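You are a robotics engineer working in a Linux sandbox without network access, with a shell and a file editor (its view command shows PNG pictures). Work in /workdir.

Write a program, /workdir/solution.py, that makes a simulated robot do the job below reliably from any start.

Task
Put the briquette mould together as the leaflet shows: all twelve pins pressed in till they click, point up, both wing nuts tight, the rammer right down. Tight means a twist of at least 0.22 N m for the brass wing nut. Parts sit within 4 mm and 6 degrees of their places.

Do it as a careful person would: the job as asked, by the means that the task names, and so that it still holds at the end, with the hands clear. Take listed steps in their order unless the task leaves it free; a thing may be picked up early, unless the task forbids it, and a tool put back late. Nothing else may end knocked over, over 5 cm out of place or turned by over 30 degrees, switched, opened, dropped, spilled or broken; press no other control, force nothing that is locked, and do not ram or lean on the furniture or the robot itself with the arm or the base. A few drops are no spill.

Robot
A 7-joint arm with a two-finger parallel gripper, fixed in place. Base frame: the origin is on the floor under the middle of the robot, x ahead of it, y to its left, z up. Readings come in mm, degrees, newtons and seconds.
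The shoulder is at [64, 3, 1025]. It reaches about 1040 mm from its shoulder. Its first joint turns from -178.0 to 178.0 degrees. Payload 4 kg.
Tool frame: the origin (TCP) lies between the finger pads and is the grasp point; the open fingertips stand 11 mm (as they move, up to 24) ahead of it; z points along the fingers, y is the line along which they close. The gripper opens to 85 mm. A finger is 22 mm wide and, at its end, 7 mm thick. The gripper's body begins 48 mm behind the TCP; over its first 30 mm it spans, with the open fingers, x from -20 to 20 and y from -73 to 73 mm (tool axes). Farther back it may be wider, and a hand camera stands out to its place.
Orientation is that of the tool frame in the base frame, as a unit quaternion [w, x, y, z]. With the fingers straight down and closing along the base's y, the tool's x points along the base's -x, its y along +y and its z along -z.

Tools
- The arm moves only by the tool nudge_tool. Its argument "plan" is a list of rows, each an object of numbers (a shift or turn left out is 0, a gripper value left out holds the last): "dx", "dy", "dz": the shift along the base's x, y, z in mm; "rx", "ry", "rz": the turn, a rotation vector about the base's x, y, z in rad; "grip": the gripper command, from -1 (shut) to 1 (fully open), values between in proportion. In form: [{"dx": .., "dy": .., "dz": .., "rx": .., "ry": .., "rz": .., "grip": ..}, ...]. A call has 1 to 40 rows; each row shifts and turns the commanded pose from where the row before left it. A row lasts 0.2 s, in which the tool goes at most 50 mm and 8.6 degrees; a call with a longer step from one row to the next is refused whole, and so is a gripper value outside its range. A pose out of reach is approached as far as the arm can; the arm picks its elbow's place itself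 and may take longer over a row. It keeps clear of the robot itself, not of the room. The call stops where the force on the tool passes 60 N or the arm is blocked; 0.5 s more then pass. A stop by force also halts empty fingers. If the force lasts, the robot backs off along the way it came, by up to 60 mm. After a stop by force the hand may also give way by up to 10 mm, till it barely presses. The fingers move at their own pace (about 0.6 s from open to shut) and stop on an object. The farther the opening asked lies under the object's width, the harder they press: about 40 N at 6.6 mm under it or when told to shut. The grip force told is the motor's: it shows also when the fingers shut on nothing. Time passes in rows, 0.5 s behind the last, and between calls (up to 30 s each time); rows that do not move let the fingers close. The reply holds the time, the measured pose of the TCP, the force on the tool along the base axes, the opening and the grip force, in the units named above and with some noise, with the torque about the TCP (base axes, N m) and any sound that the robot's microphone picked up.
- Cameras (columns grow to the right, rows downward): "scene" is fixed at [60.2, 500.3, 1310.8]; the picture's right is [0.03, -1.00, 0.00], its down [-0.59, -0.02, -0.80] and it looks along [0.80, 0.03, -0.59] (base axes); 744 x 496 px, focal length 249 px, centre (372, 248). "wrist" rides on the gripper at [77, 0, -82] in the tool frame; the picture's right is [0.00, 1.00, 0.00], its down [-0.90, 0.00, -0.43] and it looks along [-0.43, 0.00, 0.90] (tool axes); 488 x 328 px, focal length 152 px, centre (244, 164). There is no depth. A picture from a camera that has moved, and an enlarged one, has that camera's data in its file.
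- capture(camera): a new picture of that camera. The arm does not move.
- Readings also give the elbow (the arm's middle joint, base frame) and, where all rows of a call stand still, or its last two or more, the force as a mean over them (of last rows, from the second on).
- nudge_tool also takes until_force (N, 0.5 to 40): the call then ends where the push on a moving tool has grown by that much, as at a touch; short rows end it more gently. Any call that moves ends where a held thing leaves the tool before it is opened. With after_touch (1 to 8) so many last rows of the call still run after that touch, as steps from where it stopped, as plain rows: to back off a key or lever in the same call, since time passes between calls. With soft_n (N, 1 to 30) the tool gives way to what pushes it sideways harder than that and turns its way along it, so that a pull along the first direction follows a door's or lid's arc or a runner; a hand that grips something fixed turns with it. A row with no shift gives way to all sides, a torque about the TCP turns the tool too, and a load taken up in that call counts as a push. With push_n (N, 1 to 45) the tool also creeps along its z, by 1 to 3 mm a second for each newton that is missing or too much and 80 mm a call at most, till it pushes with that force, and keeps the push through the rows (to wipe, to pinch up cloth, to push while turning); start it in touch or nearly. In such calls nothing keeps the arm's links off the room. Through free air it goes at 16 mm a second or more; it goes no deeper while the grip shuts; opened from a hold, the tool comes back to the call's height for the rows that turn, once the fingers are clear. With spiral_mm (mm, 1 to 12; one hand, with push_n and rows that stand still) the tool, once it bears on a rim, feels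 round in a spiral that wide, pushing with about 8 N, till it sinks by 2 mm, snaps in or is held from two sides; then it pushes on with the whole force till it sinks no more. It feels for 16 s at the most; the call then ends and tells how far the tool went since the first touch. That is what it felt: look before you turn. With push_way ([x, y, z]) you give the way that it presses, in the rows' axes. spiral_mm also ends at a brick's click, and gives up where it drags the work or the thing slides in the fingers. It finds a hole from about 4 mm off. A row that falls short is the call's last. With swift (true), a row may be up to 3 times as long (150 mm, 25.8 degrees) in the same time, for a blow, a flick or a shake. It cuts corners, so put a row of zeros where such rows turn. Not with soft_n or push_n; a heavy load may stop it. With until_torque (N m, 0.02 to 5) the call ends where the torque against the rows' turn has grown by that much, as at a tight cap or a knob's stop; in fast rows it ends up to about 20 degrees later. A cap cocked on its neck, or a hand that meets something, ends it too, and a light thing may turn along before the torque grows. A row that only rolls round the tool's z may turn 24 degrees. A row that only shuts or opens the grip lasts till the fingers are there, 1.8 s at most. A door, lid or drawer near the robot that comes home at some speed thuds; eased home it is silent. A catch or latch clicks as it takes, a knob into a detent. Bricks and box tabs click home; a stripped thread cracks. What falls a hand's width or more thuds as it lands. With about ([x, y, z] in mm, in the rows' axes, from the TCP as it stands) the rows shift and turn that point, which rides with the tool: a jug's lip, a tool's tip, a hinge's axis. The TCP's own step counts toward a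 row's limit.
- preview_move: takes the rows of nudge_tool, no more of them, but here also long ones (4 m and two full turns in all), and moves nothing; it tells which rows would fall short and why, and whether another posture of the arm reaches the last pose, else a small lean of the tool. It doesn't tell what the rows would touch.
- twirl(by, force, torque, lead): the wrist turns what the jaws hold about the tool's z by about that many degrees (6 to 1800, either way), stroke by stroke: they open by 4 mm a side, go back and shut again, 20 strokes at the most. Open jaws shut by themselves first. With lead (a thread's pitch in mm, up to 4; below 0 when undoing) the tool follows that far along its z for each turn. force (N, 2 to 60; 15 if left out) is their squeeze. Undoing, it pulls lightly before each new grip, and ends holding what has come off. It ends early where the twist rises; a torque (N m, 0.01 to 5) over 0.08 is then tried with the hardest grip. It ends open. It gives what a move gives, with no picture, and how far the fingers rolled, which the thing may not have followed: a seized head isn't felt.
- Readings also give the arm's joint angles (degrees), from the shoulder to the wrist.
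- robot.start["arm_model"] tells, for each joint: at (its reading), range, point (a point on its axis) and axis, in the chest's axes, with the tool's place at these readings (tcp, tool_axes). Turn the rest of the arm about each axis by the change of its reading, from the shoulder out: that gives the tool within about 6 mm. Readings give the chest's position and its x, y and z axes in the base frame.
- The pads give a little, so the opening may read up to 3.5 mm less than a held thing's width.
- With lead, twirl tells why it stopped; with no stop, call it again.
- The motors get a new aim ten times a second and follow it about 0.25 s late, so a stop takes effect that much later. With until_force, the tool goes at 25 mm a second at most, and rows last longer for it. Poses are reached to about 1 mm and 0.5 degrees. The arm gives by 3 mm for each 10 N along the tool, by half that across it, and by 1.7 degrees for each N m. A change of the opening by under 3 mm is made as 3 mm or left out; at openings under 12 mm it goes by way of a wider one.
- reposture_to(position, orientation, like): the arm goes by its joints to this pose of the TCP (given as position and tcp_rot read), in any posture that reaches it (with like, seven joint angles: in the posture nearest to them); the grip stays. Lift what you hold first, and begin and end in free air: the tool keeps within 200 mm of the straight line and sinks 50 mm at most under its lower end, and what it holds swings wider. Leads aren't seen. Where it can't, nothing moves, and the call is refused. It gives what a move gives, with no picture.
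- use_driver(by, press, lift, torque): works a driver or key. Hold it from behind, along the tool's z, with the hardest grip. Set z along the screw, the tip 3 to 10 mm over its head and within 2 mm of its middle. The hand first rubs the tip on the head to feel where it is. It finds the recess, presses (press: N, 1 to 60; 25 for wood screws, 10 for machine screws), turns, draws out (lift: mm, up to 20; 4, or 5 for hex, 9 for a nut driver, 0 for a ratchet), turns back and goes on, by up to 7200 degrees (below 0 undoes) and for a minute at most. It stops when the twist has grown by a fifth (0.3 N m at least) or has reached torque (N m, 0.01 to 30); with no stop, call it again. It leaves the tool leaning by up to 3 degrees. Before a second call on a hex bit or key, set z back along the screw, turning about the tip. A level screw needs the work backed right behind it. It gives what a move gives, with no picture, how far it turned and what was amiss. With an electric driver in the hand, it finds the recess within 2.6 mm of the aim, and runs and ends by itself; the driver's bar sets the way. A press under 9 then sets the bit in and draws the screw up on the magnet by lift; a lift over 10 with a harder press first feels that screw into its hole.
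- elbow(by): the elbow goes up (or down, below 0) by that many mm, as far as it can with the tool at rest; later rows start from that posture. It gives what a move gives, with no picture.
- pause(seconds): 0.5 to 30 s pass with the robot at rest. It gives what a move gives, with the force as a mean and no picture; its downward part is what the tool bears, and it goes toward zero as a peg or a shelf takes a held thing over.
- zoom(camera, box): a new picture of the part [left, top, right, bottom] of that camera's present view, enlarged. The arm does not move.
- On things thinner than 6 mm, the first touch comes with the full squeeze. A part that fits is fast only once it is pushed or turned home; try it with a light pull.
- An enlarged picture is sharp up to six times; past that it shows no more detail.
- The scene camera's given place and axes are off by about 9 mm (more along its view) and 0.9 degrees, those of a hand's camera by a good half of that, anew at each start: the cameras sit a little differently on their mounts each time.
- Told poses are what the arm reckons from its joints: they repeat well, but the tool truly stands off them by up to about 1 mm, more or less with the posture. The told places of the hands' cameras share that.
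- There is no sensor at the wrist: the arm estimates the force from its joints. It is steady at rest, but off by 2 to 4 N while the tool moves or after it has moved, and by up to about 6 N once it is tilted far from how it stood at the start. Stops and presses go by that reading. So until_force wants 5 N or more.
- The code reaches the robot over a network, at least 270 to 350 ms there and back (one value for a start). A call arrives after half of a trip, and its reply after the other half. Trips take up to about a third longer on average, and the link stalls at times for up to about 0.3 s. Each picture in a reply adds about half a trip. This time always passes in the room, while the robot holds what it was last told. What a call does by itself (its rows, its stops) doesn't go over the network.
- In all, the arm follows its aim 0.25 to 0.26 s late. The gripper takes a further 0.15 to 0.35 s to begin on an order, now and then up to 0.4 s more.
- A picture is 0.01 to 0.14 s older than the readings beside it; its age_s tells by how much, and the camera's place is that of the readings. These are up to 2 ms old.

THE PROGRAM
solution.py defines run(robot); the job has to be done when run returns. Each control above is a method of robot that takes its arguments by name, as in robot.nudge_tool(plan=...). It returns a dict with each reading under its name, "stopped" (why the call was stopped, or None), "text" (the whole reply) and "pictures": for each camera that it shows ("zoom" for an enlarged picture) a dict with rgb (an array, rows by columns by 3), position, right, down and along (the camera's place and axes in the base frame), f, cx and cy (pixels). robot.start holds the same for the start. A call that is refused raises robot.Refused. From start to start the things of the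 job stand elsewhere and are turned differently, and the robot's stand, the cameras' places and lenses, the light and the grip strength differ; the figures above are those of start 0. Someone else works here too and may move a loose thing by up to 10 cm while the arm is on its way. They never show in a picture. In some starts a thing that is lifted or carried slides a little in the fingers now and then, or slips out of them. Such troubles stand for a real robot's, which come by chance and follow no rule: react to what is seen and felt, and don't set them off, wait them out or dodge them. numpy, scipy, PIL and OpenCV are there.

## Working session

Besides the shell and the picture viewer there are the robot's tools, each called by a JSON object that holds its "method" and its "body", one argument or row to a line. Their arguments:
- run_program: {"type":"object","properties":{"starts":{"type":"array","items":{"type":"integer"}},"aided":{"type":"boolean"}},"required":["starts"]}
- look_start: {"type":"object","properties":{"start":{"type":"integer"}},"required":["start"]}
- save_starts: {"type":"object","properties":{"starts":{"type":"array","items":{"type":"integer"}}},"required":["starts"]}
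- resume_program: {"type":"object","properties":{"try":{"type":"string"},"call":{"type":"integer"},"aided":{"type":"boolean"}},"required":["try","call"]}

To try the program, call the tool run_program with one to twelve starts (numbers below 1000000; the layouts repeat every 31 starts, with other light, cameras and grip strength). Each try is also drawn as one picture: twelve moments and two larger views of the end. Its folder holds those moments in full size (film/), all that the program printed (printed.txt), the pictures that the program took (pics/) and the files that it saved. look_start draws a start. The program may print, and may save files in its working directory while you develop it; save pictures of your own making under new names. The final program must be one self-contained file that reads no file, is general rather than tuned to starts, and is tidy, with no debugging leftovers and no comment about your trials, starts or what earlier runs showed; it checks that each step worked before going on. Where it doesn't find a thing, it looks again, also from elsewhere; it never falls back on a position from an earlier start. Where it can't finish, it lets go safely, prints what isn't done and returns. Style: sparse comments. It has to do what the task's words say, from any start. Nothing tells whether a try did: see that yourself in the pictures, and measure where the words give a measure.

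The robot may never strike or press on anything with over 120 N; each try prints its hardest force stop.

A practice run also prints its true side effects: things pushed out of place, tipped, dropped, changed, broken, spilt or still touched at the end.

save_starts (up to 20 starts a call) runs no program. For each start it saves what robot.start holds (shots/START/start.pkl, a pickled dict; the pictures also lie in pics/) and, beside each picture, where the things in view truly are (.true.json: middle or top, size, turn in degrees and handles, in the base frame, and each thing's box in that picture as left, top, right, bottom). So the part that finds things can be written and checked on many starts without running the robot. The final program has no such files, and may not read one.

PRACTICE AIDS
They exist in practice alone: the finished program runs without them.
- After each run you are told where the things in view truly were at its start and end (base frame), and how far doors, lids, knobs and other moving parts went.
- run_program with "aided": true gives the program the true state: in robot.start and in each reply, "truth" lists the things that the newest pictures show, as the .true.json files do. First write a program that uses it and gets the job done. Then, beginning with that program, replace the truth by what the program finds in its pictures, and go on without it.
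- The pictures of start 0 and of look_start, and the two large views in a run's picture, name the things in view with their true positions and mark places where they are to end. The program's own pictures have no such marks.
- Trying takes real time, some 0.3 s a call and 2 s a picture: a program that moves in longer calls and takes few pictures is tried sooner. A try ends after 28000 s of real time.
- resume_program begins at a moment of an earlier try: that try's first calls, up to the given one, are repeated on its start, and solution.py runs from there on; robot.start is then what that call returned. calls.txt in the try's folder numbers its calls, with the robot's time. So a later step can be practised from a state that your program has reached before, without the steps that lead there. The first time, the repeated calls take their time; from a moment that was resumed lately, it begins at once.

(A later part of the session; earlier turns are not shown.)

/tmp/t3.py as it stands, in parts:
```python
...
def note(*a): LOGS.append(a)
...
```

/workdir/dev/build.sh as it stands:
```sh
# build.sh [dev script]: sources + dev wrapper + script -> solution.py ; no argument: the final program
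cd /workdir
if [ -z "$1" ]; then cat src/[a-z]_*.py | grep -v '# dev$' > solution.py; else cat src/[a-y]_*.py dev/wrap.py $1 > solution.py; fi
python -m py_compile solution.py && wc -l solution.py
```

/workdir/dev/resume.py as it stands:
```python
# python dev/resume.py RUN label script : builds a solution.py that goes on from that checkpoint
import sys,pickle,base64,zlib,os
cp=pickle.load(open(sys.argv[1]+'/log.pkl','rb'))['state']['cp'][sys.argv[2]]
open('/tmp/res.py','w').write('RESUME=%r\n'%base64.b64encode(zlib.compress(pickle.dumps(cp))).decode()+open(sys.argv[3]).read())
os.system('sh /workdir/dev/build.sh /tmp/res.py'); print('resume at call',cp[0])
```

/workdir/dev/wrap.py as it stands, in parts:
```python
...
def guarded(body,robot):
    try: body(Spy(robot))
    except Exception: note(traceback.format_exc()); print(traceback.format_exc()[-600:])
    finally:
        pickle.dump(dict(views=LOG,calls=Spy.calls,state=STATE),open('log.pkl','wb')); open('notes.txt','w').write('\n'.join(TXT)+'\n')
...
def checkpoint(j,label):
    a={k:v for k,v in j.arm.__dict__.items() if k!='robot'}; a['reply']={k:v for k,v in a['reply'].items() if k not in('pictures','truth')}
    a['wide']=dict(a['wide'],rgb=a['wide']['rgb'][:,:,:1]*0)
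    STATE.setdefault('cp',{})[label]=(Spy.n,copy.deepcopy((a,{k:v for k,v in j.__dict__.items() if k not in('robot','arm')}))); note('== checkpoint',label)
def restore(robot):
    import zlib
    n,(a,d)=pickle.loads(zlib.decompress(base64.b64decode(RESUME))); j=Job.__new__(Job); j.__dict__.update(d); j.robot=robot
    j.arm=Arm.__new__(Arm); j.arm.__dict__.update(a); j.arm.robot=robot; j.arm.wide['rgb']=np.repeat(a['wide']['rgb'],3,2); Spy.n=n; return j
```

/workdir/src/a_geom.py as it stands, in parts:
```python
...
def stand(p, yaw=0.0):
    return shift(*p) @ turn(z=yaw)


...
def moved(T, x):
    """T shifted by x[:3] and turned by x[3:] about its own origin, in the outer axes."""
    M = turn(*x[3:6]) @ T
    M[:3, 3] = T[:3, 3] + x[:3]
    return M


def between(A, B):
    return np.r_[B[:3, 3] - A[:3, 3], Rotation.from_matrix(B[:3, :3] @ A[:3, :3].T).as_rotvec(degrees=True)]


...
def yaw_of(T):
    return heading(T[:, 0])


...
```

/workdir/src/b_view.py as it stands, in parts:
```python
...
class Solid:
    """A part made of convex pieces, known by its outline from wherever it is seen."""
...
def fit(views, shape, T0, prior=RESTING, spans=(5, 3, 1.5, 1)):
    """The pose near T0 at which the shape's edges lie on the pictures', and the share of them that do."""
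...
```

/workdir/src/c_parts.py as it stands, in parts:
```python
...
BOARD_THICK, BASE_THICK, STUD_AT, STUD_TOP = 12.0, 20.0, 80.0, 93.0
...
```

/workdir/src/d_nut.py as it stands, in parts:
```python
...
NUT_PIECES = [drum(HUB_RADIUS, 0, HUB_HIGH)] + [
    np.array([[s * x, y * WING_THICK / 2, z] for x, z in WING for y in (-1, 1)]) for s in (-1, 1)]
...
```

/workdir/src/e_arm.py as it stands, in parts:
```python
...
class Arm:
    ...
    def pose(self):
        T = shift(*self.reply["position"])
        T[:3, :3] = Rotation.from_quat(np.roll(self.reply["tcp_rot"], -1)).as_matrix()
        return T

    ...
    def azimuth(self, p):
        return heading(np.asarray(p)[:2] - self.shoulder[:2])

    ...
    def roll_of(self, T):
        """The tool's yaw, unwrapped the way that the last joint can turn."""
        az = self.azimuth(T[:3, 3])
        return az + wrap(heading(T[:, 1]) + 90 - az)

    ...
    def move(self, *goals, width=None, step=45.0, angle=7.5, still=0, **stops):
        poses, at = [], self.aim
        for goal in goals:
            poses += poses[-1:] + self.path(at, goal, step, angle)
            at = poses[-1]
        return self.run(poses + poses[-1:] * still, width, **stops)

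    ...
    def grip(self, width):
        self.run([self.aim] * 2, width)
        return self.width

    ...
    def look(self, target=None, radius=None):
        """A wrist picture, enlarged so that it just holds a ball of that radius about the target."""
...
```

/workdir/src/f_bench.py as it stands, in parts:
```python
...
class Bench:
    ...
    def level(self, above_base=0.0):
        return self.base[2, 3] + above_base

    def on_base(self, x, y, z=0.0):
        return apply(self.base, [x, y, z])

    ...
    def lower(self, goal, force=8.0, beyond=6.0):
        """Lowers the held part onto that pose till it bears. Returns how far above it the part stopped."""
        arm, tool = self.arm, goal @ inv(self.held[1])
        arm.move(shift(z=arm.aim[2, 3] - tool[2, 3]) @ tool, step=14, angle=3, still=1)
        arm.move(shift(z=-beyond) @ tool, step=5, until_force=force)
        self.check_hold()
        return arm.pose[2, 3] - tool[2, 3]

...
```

View /tmp/a.png

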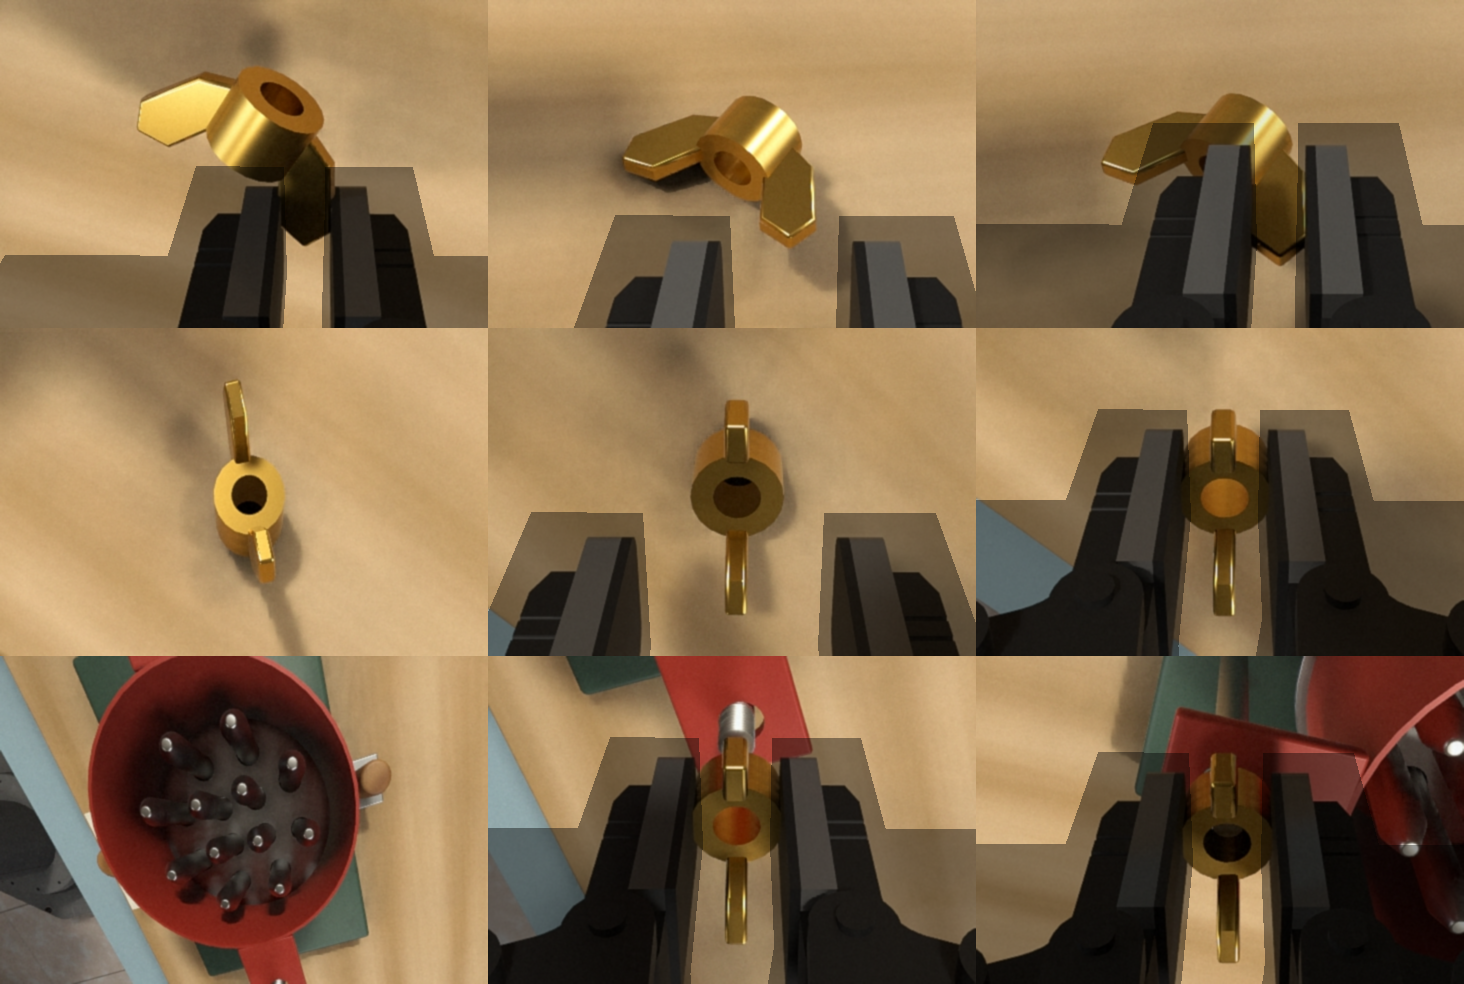

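```bash
cd /workdir && cat > dev/r3.py <<'E'
def body(robot):
    j=restore(robot); arm=j.arm
    stud=j.on_base(STUD_AT,0,STUD_TOP); rel=yaw_of(arm.pose@j.held[1])-arm.roll_of(arm.pose); goal=stand(stud,arm.azimuth(stud)+90+rel)
    note('left',j.lower(goal,6,14),arm.reply['force'])
    def mz(): return arm.reply['moment'][2]
    for k in range(22):
        a0=arm.roll_of(arm.pose); z0=arm.pose[2,3]
        st=arm.move(moved(arm.aim,np.r_[0,0,-0.62,0,0,-179.9]),angle=12,still=2,until_torque=0.3)
        note(k,st,'z',z0-j.level(),arm.pose[2,3]-z0,arm.aim[2,3]-arm.pose[2,3],'turn',arm.roll_of(arm.pose)-a0,arm.reply['force'],mz(),arm.width,arm.heard,arm.reply['stopped'])
        if st: break
        arm.grip(50)
        if k%3==0:
            v=arm.look(stud,30); T,s=fit([v],Solid(NUT_PIECES),arm.pose@j.held[1],(0.5,0.5,5,.5,.5,10),(3,2,1,1)); note('   nut',T[2,3]-j.level(),s,between(arm.pose@j.held[1],T))
        arm.move(moved(arm.aim,np.r_[0,0,0,0,0,179.9]),angle=23,still=1); arm.grip(0)
    checkpoint(j,'snug')
    for k in range(14):
        arm.move(moved(arm.aim,np.r_[0,0,0,0,0,-3]),still=4)
        note('step',arm.roll_of(arm.aim),arm.roll_of(arm.pose),arm.reply['force'],arm.reply['moment'],arm.width,arm.heard)
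        if k%4==0: arm.look(stud,30)
        if abs(mz())>0.7: break
def run(robot): guarded(body,robot)
E
python dev/resume.py runs/016_start7 stud dev/r3.py
```

```text
1522 solution.py
resume at call 325
```

{"method": "resume_program", "body": {
  "try": "016_start7",
  "call": 325,
  "aided": true
}}

```text
start 7: the program ran to its end; ended at 709 s after 30 calls; force stops 0; side effects: bm nut2 is still touched; picture: runs/017_start7/film.png
truly, at the start (base frame, mm): briquette lifter middle [689.0, 202.0, 767.0], turned -45.0 degrees; mould barrel middle [946.0, 167.0, 784.0], turned 155.0 degrees; coal rammer middle [507.0, 651.0, 805.0], turned 73.0 degrees; core pin middle [286.0, 527.0, 789.0], turned -45.0 degrees; core pin middle [317.0, 496.0, 789.0], turned -45.0 degrees; core pin middle [348.0, 465.0, 789.0], turned -45.0 degrees; core pin middle [380.0, 434.0, 789.0], turned -45.0 degrees; core pin middle [322.0, 562.0, 789.0], turned -45.0 degrees; core pin middle [353.0, 531.0, 789.0], turned -45.0 degrees; core pin middle [384.0, 500.0, 789.0], turned -45.0 degrees; core pin middle [415.0, 469.0, 789.0], turned -45.0 degrees; core pin middle [357.0, 598.0, 789.0], turned -45.0 degrees; core pin middle [388.0, 567.0, 789.0], turned -45.0 degrees; core pin middle [419.0, 535.0, 789.0], turned -45.0 degrees; core pin middle [450.0, 504.0, 789.0], turned -45.0 degrees; brass wing nut middle [787.0, 53.0, 755.0], turned 131.0 degrees
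truly, at the end (base frame, mm): briquette lifter middle [537.0, 354.0, 787.0], turned -45.0 degrees; mould barrel middle [539.0, 354.0, 809.0], turned 135.0 degrees; coal rammer middle [507.0, 651.0, 805.0], turned 73.0 degrees; core pin middle [551.0, 320.0, 793.0], turned -46.0 degrees; core pin middle [551.0, 387.0, 793.0], turned -42.0 degrees; core pin middle [522.0, 354.0, 793.0], turned -45.0 degrees; core pin middle [553.0, 354.0, 794.0], turned -44.0 degrees; core pin middle [524.0, 320.0, 793.0], turned -43.0 degrees; core pin middle [523.0, 387.0, 793.0], turned -46.0 degrees; core pin middle [537.0, 339.0, 794.0], turned -45.0 degrees; core pin middle [537.0, 369.0, 793.0], turned -45.0 degrees; core pin middle [504.0, 340.0, 793.0], turned -48.0 degrees; core pin middle [504.0, 368.0, 794.0], turned -41.0 degrees; core pin middle [571.0, 340.0, 793.0], turned -43.0 degrees; core pin middle [571.0, 368.0, 793.0], turned -46.0 degrees; brass wing nut middle [789.0, 51.0, 755.0], turned 130.0 degrees
```

```bash
cd /workdir && cut -c1-240 runs/017_start7/notes.txt
```

```text
[327 651] left -5.2 [-0.4, 0.5, 0.5]
[328 655] 0 False z 115.54 -0.7 0.01 turn -180.06 [-3.9, -0.6, -0.7] 0.11 16.8  None
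[330 657]    nut 87.71 0.99 [-0.5 -0.4 -0.1  0.1 -0.  -0.2]
[333 669] 1 False z 115.44 -0.8 -0.41 turn -179.65 [-5.1, -0.6, 1.5] 0.08 16.8  None
[337 681] 2 True z 115.44 -0.6 -1.23 turn -179.43 [-1.0, 1.0, 2.0] 0.36 16.8  stopped in row 17: the torque grew by the amount asked; the commanded pose is now the measured one
[337 681] == checkpoint snug
[338 683] step -62.58 -63.09 [-0.6, -0.2, 0.4] [0.27, -0.33, 0.32] 16.8 
[340 685] step -65.58 -65.76 [1.1, 0.6, 1.1] [0.04, 0.03, 0.2] 16.8 
[341 687] step -68.58 -68.91 [0.8, 1.4, 0.6] [-0.11, -0.03, 0.03] 16.8 
[342 689] step -71.58 -71.77 [1.0, -0.9, 1.0] [0.27, 0.0, 0.0] 16.8 
[343 691] step -74.58 -74.89 [0.2, -0.5, 0.7] [0.22, -0.21, 0.03] 16.8 
[345 693] step -77.58 -78.07 [0.3, -0.2, 0.7] [0.14, -0.22, -0.07] 16.8 
[346 695] step -80.58 -80.92 [-0.1, 0.2, 1.2] [0.16, -0.18, -0.01] 16.8 
[347 697] step -83.58 -83.68 [-0.5, 0.3, 1.3] [0.06, -0.27, 0.06] 16.8 
[348 698] step -86.58 -86.92 [-0.6, 0.8, 1.0] [0.06, -0.34, 0.07] 16.8 
[350 701] step -89.58 -90.08 [-0.3, 0.7, 0.8] [-0.01, -0.17, 0.04] 16.8 
[351 703] step -92.58 -93.08 [-1.6, 0.4, 0.6] [-0.06, -0.37, 0.05] 16.8 
[352 704] step -95.58 -96.08 [-1.5, -0.6, 0.2] [0.03, -0.42, 0.06] 16.8 
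[353 706] step -98.58 -99.08 [-0.9, 0.9, 1.5] [-0.12, -0.3, 0.11] 16.8 
[355 709] step -101.58 -101.93 [1.4, 0.1, 1.6] [0.05, -0.1, 0.16] 16.8 
```

```bash
cd /workdir && cat > dev/r3.py <<'E'
def body(robot):
    j=restore(robot); arm=j.arm; stud=j.on_base(STUD_AT,0,STUD_TOP); az=arm.azimuth(stud)
    def mz(): return arm.reply['moment'][2]
    for k in range(22):
        arm.grip(50)
        v=arm.look(stud,30); T,s=fit([v],Solid(NUT_PIECES),arm.pose@j.held[1],(0.5,0.5,5,.5,.5,10),(3,2,1,1)); h=T[2,3]-j.level()
        arm.move(moved(arm.aim,np.r_[0,0,between(arm.pose@j.held[1],T)[2],0,0,179.9]),angle=23,still=1); arm.grip(0); m0=mz()
        a0=arm.roll_of(arm.pose)
        if h<80.3: checkpoint(j,'s%d'%k)
        st=arm.move(moved(arm.aim,np.r_[0,0,-0.62,0,0,-179.9]),angle=12 if h>80.5 else 6,still=2,until_torque=0.55)
        note(k,st,'nut',h,s,between(arm.pose@j.held[1],T)[5],'turn',arm.roll_of(arm.pose)-a0,arm.reply['force'],m0,mz(),arm.width,arm.heard)
        if st: break
    checkpoint(j,'snug')
    for k in range(16):
        if k%4==0: arm.look(stud,30)
        arm.move(moved(arm.aim,np.r_[0,0,0,0,0,-4]),still=4)
        note('step',arm.roll_of(arm.aim),arm.roll_of(arm.pose),arm.reply['force'],arm.reply['moment'],arm.width,arm.reply['finger_force'],arm.heard)
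        if abs(mz())>1.5: break
    arm.look(stud,30)
def run(robot): guarded(body,robot)
E
python dev/resume.py runs/017_start7 snug dev/r3.py
```

```text
1521 solution.py
resume at call 337
```

{"method": "resume_program", "body": {
  "try": "017_start7",
  "call": 337,
  "aided": true
}}

```text
start 7: the program ran to its end; ended at 842 s after 71 calls; force stops 0; side effects: bm nut2 is still touched; picture: runs/018_start7/film.png
truly, at the start (base frame, mm): briquette lifter middle [689.0, 202.0, 767.0], turned -45.0 degrees; mould barrel middle [946.0, 167.0, 784.0], turned 155.0 degrees; coal rammer middle [507.0, 651.0, 805.0], turned 73.0 degrees; core pin middle [286.0, 527.0, 789.0], turned -45.0 degrees; core pin middle [317.0, 496.0, 789.0], turned -45.0 degrees; core pin middle [348.0, 465.0, 789.0], turned -45.0 degrees; core pin middle [380.0, 434.0, 789.0], turned -45.0 degrees; core pin middle [322.0, 562.0, 789.0], turned -45.0 degrees; core pin middle [353.0, 531.0, 789.0], turned -45.0 degrees; core pin middle [384.0, 500.0, 789.0], turned -45.0 degrees; core pin middle [415.0, 469.0, 789.0], turned -45.0 degrees; core pin middle [357.0, 598.0, 789.0], turned -45.0 degrees; core pin middle [388.0, 567.0, 789.0], turned -45.0 degrees; core pin middle [419.0, 535.0, 789.0], turned -45.0 degrees; core pin middle [450.0, 504.0, 789.0], turned -45.0 degrees; brass wing nut middle [787.0, 53.0, 755.0], turned 131.0 degrees
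truly, at the end (base frame, mm): briquette lifter middle [537.0, 354.0, 787.0], turned -45.0 degrees; mould barrel middle [539.0, 354.0, 810.0], turned 135.0 degrees; coal rammer middle [507.0, 652.0, 805.0], turned 73.0 degrees; core pin middle [551.0, 320.0, 793.0], turned -47.0 degrees; core pin middle [551.0, 388.0, 793.0], turned -42.0 degrees; core pin middle [522.0, 354.0, 793.0], turned -45.0 degrees; core pin middle [552.0, 354.0, 794.0], turned -45.0 degrees; core pin middle [523.0, 320.0, 793.0], turned -43.0 degrees; core pin middle [537.0, 339.0, 794.0], turned -45.0 degrees; core pin middle [537.0, 369.0, 793.0], turned -46.0 degrees; core pin middle [504.0, 340.0, 794.0], turned -48.0 degrees; core pin middle [504.0, 368.0, 793.0], turned -42.0 degrees; core pin middle [571.0, 340.0, 793.0], turned -44.0 degrees; core pin middle [571.0, 368.0, 793.0], turned -46.0 degrees; brass wing nut middle [789.0, 51.0, 755.0], turned 130.0 degrees; brass wing nut middle [594.0, 297.0, 858.0], turned 138.0 degrees
```

```bash
cd /workdir && cut -c1-200 runs/018_start7/notes.txt
```

```text
[342 693] 0 False nut 85.4 0.88 1.07 turn -180.06 [0.6, -0.7, 1.2] 0.14 0.06 16.8 
[347 705] 1 False nut 84.4 0.87 0.98 turn -179.9 [2.9, -1.4, 1.2] 0.12 0.09 16.8 
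[352 720] 2 False nut 84.15 0.88 0.9 turn -180.06 [1.3, -3.2, 0.4] -0.06 -0.02 16.8 
[357 734] 3 False nut 83.11 0.84 1.74 turn -180.35 [1.9, -1.1, -0.3] 0.01 0.21 16.8 
[362 746] 4 False nut 82.91 0.91 1.67 turn -180.16 [2.8, -2.0, 0.6] 0.13 0.06 16.8 
[367 759] 5 False nut 82.14 0.87 2.16 turn -180.16 [3.6, -0.5, 1.4] 0.11 0.14 16.8 
[372 771] 6 False nut 81.4 0.86 2.4 turn -180.16 [-0.2, -0.3, 3.2] 0.14 0.08 16.8 
[377 784] 7 False nut 80.9 0.92 2.39 turn -179.84 [2.8, -1.6, 1.5] 0.11 0.1 16.8 
[382 796] 8 False nut 80.73 0.8 3.52 turn -180.0 [-1.3, -3.4, 2.1] 0.24 0.24 16.8 
[386 804] == checkpoint s9
[387 810] 9 True nut 79.86 0.8 -44.24 turn -132.73 [-1.5, 0.9, 0.6] 0.16 0.1 16.0 
[387 810] == checkpoint snug
[389 812] step -16.21 -15.4 [0.6, -0.2, 1.9] [0.07, 0.05, 0.32] 16.0 40.0 
[390 814] step -20.21 -19.11 [-0.8, 0.5, 1.5] [0.19, -0.51, 0.53] 16.5 39.5 
[391 816] step -24.21 -22.96 [0.8, -0.8, 0.2] [0.26, -0.04, 0.58] 16.5 39.1 
[392 818] step -28.21 -26.93 [-0.6, -1.4, -0.8] [0.35, -0.41, 0.77] 16.5 40.1 
[394 820] step -32.21 -30.85 [-0.9, -0.1, 0.5] [0.21, -0.48, 0.73] 16.5 40.1 
[395 822] step -36.21 -34.66 [-1.6, 1.1, 0.9] [0.1, -0.69, 0.84] 16.5 39.6 
[396 824] step -40.21 -38.65 [-1.4, 1.0, 0.7] [0.03, -0.58, 0.89] 16.8 39.5 
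[397 826] step -44.21 -42.45 [-1.3, 0.2, -0.1] [0.03, -0.37, 0.88] 16.8 40.2 
[399 828] step -48.21 -46.31 [-0.7, -1.2, 0.3] [0.14, -0.54, 0.89] 16.8 39.6 
[400 830] step -52.21 -50.57 [-0.5, 0.1, 0.8] [-0.05, -0.81, 1.0] 17.2 40.1 
[401 832] step -56.21 -54.16 [-0.9, 0.5, 1.6] [-0.06, -0.61, 1.1] 17.2 40.2 
[402 833] step -60.21 -58.31 [-1.0, 0.7, 0.5] [-0.11, -0.59, 1.16] 17.5 39.8 
[404 836] step -64.21 -62.1 [-1.0, -0.7, 0.5] [-0.17, -0.2, 1.27] 17.5 39.7 
[405 838] step -68.21 -66.01 [-1.4, 0.7, 0.7] [-0.19, -0.48, 1.17] 17.5 39.8 
[406 839] step -72.21 -69.8 [0.5, 0.8, 0.0] [-0.2, -0.04, 1.18] 17.5 39.7 
[407 841] step -76.21 -73.58 [-0.9, 0.1, 1.9] [-0.45, -0.57, 1.38] 17.5 39.5 
```

```bash
cd /workdir && wc -l src/*.py && cat src/a_geom.py src/b_view.py
```

```text
   95 src/a_geom.py
  274 src/b_view.py
  131 src/c_parts.py
  111 src/d_nut.py
  101 src/d_room.py
  142 src/e_arm.py
  240 src/f_bench.py
  366 src/g_job.py
 1460 total
"""Assembles the briquette mould: pins, lifter, barrel, wing nuts, rammer. Units: mm, degrees, N."""
import cv2
import numpy as np
from numpy.linalg import inv, norm
from scipy import ndimage
from scipy.spatial import ConvexHull
from scipy.spatial.transform import Rotation

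UP = np.array([0.0, 0.0, 1.0])


class Trouble(Exception):
    """A step could not be done."""


class Dropped(Trouble):
    """The held part left the fingers."""


# ---------------------------------------------------------------- poses (4 x 4)

def shift(x=0.0, y=0.0, z=0.0):
    T = np.eye(4)
    T[:3, 3] = x, y, z
    return T


def turn(x=0.0, y=0.0, z=0.0):
    T = np.eye(4)
    T[:3, :3] = Rotation.from_rotvec([x, y, z], degrees=True).as_matrix()
    return T


def stand(p, yaw=0.0):
    return shift(*p) @ turn(z=yaw)


def down(p, yaw, tilt=0.0):
    """Tool pointing down, its x toward yaw, leaning so that it points that way by tilt."""
    return stand(p, yaw) @ turn(y=-tilt) @ turn(x=180)


def apply(T, P):
    return np.asarray(P, float) @ T[:3, :3].T + T[:3, 3]


def moved(T, x):
    """T shifted by x[:3] and turned by x[3:] about its own origin, in the outer axes."""
    M = turn(*x[3:6]) @ T
    M[:3, 3] = T[:3, 3] + x[:3]
    return M


def between(A, B):
    return np.r_[B[:3, 3] - A[:3, 3], Rotation.from_matrix(B[:3, :3] @ A[:3, :3].T).as_rotvec(degrees=True)]


def heading(v):
    return float(np.degrees(np.arctan2(v[1], v[0])))


def yaw_of(T):
    return heading(T[:, 0])


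def lean_of(T):
    return float(np.degrees(np.arccos(np.clip(T[2, 2], -1, 1))))


def wrap(a, period=360.0):
    return (a + period / 2) % period - period / 2


def polar(r, a, z=0.0):
    a = np.radians(a)
    return np.stack(np.broadcast_arrays(r * np.cos(a), r * np.sin(a), z), -1)


def gap(a, b):
    return norm(np.asarray(a)[..., :2] - np.asarray(b)[..., :2], axis=-1)


def box(xs, ys, zs):
    return np.array([[x, y, z] for x in xs for y in ys for z in zs], float)


def drum(r, z0, z1, at=(0, 0)):
    return np.concatenate([polar(r, np.arange(0, 360, 18), z) for z in (z0, z1)]) + np.r_[at[:2], 0]


def tip_ahead(width):
    """How far the fingertips stand ahead of the TCP at this opening."""
    return float(np.sqrt(57.15 ** 2 - (width / 2 - 4.9) ** 2) - 32.5)


# ---------------------------------------------------------------- pictures

class View:
    """A picture with its camera's pose. A wrist picture follows the shared mount, which gets calibrated."""

    def __init__(self, pic, tool=None, mount=None, width=85.0):
        self.rgb = cv2.GaussianBlur(pic["rgb"].astype(np.float32), (0, 0), 0.7)
        self.f, self.centre = pic["f"], np.array([pic["cx"], pic["cy"]]) - 0.5
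        self.told = shift(*pic["position"])
        self.told[:3, :3] = Rotation.from_matrix(np.array([pic["right"], pic["down"], pic["along"]]).T).as_matrix()
        self.tool, self.mount = tool, mount
        self.free = np.ones(self.rgb.shape[:2], np.float32)
        if tool is not None:
            self.hide_fingers(width)

    @property
    def pose(self):
        return self.told if self.tool is None else self.tool @ self.mount

    @property
    def eye(self):
        return self.pose[:3, 3]

    def project(self, P, pose=None):
        T = self.pose if pose is None else pose
        c = (np.asarray(P, float) - T[:3, 3]) @ T[:3, :3]
        return self.f * c[..., :2] / np.maximum(c[..., 2:], 1.0) + self.centre

    def on_plane(self, uv, z):
        T = self.pose
        uv = np.asarray(uv, float)
        d = np.concatenate([(uv - self.centre) / self.f, np.ones_like(uv[..., :1])], -1) @ T[:3, :3].T
        return T[:3, 3] + d * (z - T[2, 3]) / np.minimum(d[..., 2:], -1e-3)

    def scale(self, p):
        return self.f / norm(self.eye - p)

    def hide(self, P):
        cv2.fillConvexPoly(self.free, cv2.convexHull(np.clip(self.project(P), -9e3, 9e3).astype(np.int32)), 0)

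    def hide_fingers(self, width):
        tip, w = tip_ahead(width), width / 2
        for s in (-1, 1):
            self.hide(apply(self.tool, box((-12.5, 12.5), (s * (w - 1.5), s * (w + 15)), (tip - 42, tip + 1.5))))
            self.hide(apply(self.tool, box((-21, 21), (s * (w - 2), s * (w + 34)), (tip - 52, tip - 36))))
            self.hide(apply(self.tool, np.r_[box((-21, 21), (s * (w - 2), s * (w + 34)), (tip - 50,)),
                                             box((-21, 21), (0, s * 72), (-65,))]))

    def sample(self, image, uv):
        uv = np.clip(uv, -9e3, 9e3).astype(np.float32)
        flat = uv.reshape(uv.shape[0], -1, 2)
        out = cv2.remap(image, flat[..., 0], flat[..., 1], cv2.INTER_LINEAR, borderMode=cv2.BORDER_CONSTANT)
        return out.reshape(uv.shape[:-1] + image.shape[2:])

    def plan(self, centre, half, step):
        """The picture redrawn from straight above on the level of centre: colours, validity, places."""
        g = np.arange(-half, half + step / 2, step)
        P = np.stack(np.broadcast_arrays(centre[0] + g[None, :], centre[1] + g[:, None], centre[2]), -1)
        uv = self.project(P)
        blur = 0.4 * step * self.scale(centre)
        rgb = cv2.GaussianBlur(self.rgb, (0, 0), blur) if blur > 0.7 else self.rgb
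        return self.sample(rgb, uv), self.sample(self.free, uv) > 0.99, P


def greenness(rgb):
    return (rgb[..., 1] - rgb[..., 0]) / 300


def redness(rgb):
    return (rgb[..., 0] - 2 * rgb[..., 1] + rgb[..., 2]) / (rgb[..., 0] + 30)


def brassiness(rgb):
    return (rgb[..., 1] - rgb[..., 2]) / (np.maximum(rgb[..., 0], rgb[..., 1]) + 12)


class Shape:
    """Edges of a part as seen from above: points with the level direction that leads off the part."""
    TOP, FAR, NEAR, INNER = range(4)

    def __init__(self, tint=None, level=0.0, period=360):
        self.tint, self.level, self.period = tint, level, period
        self.P, self.out, self.kind, self.rods = np.zeros((0, 3)), np.zeros((0, 3)), np.zeros(0), []

    def add(self, P, out, kind):
        self.P, self.out = np.r_[self.P, P], np.r_[self.out, np.broadcast_to(out, P.shape)]
        self.kind = np.r_[self.kind, np.full(len(P), kind)]

    def ring(self, c, r, kind=TOP, hole=False, keep=None):
        out = polar(1.0, np.linspace(0, 360, int(np.clip(2.2 * r, 18, 110)), endpoint=False))
        if keep is not None:
            out = out[keep(r * out)]
        self.add(np.asarray(c) + r * out, -out if hole else out, kind)

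    def line(self, *corners, kind=TOP):
        """Straight edges that have the part on their left."""
        for a, b in zip(corners, corners[1:]):
            self.add(np.linspace(a, b, int(norm(b - a) / 3) + 2), np.cross(b - a, UP) / norm(b - a), kind)

    def rod(self, c, r, z0, z1, sides=True, taper=0.0):
        self.rods.append((np.asarray(c, float)[:2], r, z0, z1, sides, taper))

    def seen_from(self, eye):
        facing = ((eye - self.P) * self.out).sum(1) > 0
        keep = (self.kind == self.TOP) | ((self.kind == self.NEAR) == facing)
        P, out = self.P[keep], self.out[keep]
        along = np.cross(UP, out)
        for c, r, z0, z1, sides, taper in self.rods:
            cosine = (r - taper * (eye[2] - z0)) / max(gap(eye, c), 1e-6)
            if sides and abs(cosine) < 0.8:
                rise = np.linspace(1, z1 - z0 - 1, int((z1 - z0) / (1.2 if taper else 3)) + 1)[:, None]
                for s in (-1, 1):
                    o = np.tile(polar(1.0, heading(eye[:2] - c) + s * np.degrees(np.arccos(cosine))), (len(rise), 1))
                    P, out = np.r_[P, np.r_[c, z0] + (r - taper * rise) * o + rise * UP], np.r_[out, o]
                    along = np.r_[along, UP - taper * o]
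        clear = np.ones(len(P), bool)
        d = eye - P
        for c, r, z0, z1, _, taper in self.rods:
            r -= taper * (z1 - z0)
            t = ((c - P[:, :2]) * d[:, :2]).sum(1) / ((d[:, :2] ** 2).sum(1) + 1e-9)
            lo, hi = np.maximum((z0 - P[:, 2]) / d[:, 2], 0), (z1 - P[:, 2]) / d[:, 2]
            nearest = gap(P + np.clip(t, lo, hi)[:, None] * d, c)
            clear &= (hi < 1e-3) | (nearest > np.where(gap(P, c) > r + 0.1, r + 0.7, r - 0.1))
        return P[clear], along[clear], out[clear]


class Solid:
    """A part made of convex pieces, known by its outline from wherever it is seen."""
    tint = None

    def __init__(self, pieces):
        self.pieces, self.middle = pieces, np.concatenate(pieces).mean(0)

    def seen_from(self, eye):
        ahead = (self.middle - eye) / norm(self.middle - eye)
        axes = np.linalg.svd(ahead[None])[2][1:]

        def flat(P):
            return (200 * (P - eye) @ axes.T / ((P - eye) @ ahead)[:, None]).astype(np.float32)
        hulls = [P[cv2.convexHull(flat(P), returnPoints=False)[:, 0]] for P in self.pieces]
        points, along = [], []
        for hull in hulls:
            others = [flat(h) for h in hulls if h is not hull]
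            for a, b in zip(hull, np.roll(hull, -1, 0)):
                n = int(norm(b - a) / 1.5 + 0.5)
                P = a + np.outer(np.arange(n) + 0.5, b - a) / max(n, 1)
                for p, uv in zip(P, flat(P).tolist() if n else ()):
                    if all(cv2.pointPolygonTest(h, uv, True) < -0.6 for h in others):
                        points.append(p)
                        along.append((b - a) / norm(b - a))
        return np.array(points), np.array(along), np.cross(along, ahead)


def find_edges(view, shape, T, span):
    """Looks across each edge of the shape, span mm either way: its points, their normals and finds in the picture."""
    P, along, out = shape.seen_from(apply(inv(T), view.eye))
    uv = view.project(apply(T, P))
    t = view.project(apply(T, P + along)) - uv
    t /= norm(t, axis=1)[:, None] + 1e-9
    n = t[:, ::-1] * [1, -1]
    n *= np.where(((view.project(apply(T, P + out)) - uv) * n).sum(1) < 0, -1, 1)[:, None]
    reach = max(span * view.scale(T[:3, 3]), 2.0)
    s = np.arange(-int(reach) - 2, int(reach) + 3.0)
    grid = uv[:, None, None] + s[:, None, None] * n[:, None, None] + np.array([-1.5, 0, 1.5])[:, None] * t[:, None, None]
    if not len(P):
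        return P, n, uv, np.zeros(0)
    ok = view.sample(view.free, grid).min((1, 2)) > 0.99
    line = view.sample(view.rgb, grid).mean(2)
    if shape.tint:
        line = shape.tint(line)
        step = np.maximum(line[:, :-2] - line[:, 2:], 0)
    else:
        step = norm(line[:, :-2] - line[:, 2:], axis=2) / (line[:, 1:-1].sum(2) + 90)
    s, rows = s[1:-1], np.arange(len(P))
    peak = (step[:, 1:-1] >= step[:, :-2]) & (step[:, 1:-1] >= step[:, 2:])
    k = 1 + np.argmax(peak * np.sqrt(step[:, 1:-1]) * np.exp(-0.5 * (s[1:-1] / reach) ** 2), 1)
    a, b, c = step[rows, k - 1], step[rows, k], step[rows, k + 1]
    at = s[k] + np.clip(0.5 * (a - c) / np.minimum(a - 2 * b + c, -1e-9), -0.5, 0.5)
    weight = np.clip(b / 0.025 - 0.4, 0, 1) * peak[rows, k - 1]
    return P[ok], n[ok], (uv + at[:, None] * n)[ok], weight[ok]


def edge_errors(view, found, T, pose=None):
    P, n, uv, _ = found
    return ((view.project(apply(T, P), pose) - uv) * n).sum(1) / view.scale(T[:3, 3])


def descend(errors, weights, prior, x, width, rounds=4):
    """Robust least squares: errors(x) beyond width count for nothing, x is held to 0 within prior."""
    for _ in range(rounds):
        e = errors(x)
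        J = np.stack([(errors(x + 0.01 * d) - e) / 0.01 for d in np.eye(len(x))], 1)
        w = weights * np.clip(1 - (e / width) ** 2, 0, 1) ** 2
        hold = 1.0 / np.asarray(prior, float) ** 2
        x = x - np.linalg.solve(J.T @ (w[:, None] * J) + np.diag(hold), J.T @ (w * e) + hold * x)
    return x


RESTING = (30, 30, 0.3, 0.1, 0.1, 30)
LEVEL = (30, 30, 10, 0.02, 0.02, 30)
FREE = (30, 30, 10, 10, 10, 30)


def fit(views, shape, T0, prior=RESTING, spans=(5, 3, 1.5, 1)):
    """The pose near T0 at which the shape's edges lie on the pictures', and the share of them that do."""
    x = np.zeros(6)
    for span in spans:
        found = [find_edges(v, shape, moved(T0, x), span) for v in views]
        weights = np.concatenate([f[3] for f in found])
        if len(weights) < 12:
            return T0, 0.0

        def errors(y):
            T = moved(T0, y)
            return np.concatenate([edge_errors(v, f, T) for v, f in zip(views, found)])
        x = descend(errors, weights, prior, x, 1.2 * span)
    close = max(0.45, 0.7 / min(v.scale(T0[:3, 3]) for v in views))
    return moved(T0, x), float((weights * (abs(errors(x)) < close)).mean())


def edge_field(rgb, valid, tint):
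    """Edge directions as complex numbers of length up to 1; without a tint their angle is doubled."""
    rgb = cv2.GaussianBlur(rgb, (0, 0), 0.8)
    image = tint(rgb)[..., None] if tint else rgb
    gy, gx = np.gradient(image, axis=(0, 1))
    if tint:
        field = -(gx + 1j * gy)[..., 0]
        field /= abs(field) + 0.012
    else:
        field = ((gx + 1j * gy) ** 2).sum(2) / (rgb.sum(2) + 90) ** 2
        field /= abs(field) + 0.012 ** 2
    return field * ndimage.binary_erosion(valid, iterations=3)


def peaks(score, apart, count):
    top = np.argwhere((score == ndimage.maximum_filter(score, apart)) & (score > 0))
    return [tuple(k) for k in top[np.argsort(-score[tuple(top.T)])[:count]]]


def search(view, shape, centre, half, step=2.0, count=3):
    """Likely poses, best first and with their scores, of a part that stands at the height of centre."""
    rgb, valid, P = view.plan(np.asarray(centre) + shape.level * UP, half, step)
    field = edge_field(rgb, valid, shape.tint)
    flat = (abs(shape.P[:, 2] - shape.level) < 1) & (shape.kind < shape.NEAR)
    at, out = shape.P[flat] @ [1, 1j, 0] / step, shape.out[flat] @ [1, 1j, 0]
    r, yaws, scores = int(abs(at).max()) + 2, np.arange(0, shape.period, 5.0), []
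    for w in np.exp(1j * np.radians(yaws)):
        kernel = np.zeros((2 * r + 1, 2 * r + 1), complex)
        np.add.at(kernel, (np.rint((at * w).imag + r).astype(int), np.rint((at * w).real + r).astype(int)),
                  (out * w) ** (1 if shape.tint else 2) / len(at))
        scores.append(sum(cv2.filter2D(part(field).astype(np.float32), -1, part(kernel).astype(np.float32),
                                       borderType=cv2.BORDER_CONSTANT) for part in (np.real, np.imag)))
    best, which = np.max(scores, 0), np.argmax(scores, 0)
    return [(stand(P[k] - shape.level * UP, yaws[which[k]]), float(best[k])) for k in peaks(best, int(40 / step), count)]


def calibrate(views, shape, T0, mount):
    """Corrects the camera's mount, in place, so that all views agree on one pose of the shape."""
    told, x = mount.copy(), np.zeros(12)
    each = [fit([v], shape, T0, (30, 30, 10, 1, 1, 30), (9, 6, 4, 2.5, 1.5))[0] for v in views]
    for width in (30, 3, 1.5, 1, 0.7):
        found = [find_edges(v, shape, T, 1.2) for v, T in zip(views, each)]

        def errors(y):
            T, M = moved(T0, y[:6]), moved(told, y[6:])
            return np.concatenate([edge_errors(v, f, T, v.tool @ M) for v, f in zip(views, found)])
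        weights = np.concatenate([f[3] for f in found])
        x = descend(errors, weights, (50, 50, 50, 0.05, 0.05, 30, 5, 5, 1, 1, 1, 1), x, width)
        if width < 30:
            mount[:] = moved(told, x[6:])
            each = [moved(T0, x[:6])] * len(views)
    return each[0], float((weights * (abs(errors(x)) < 0.6)).mean())
```

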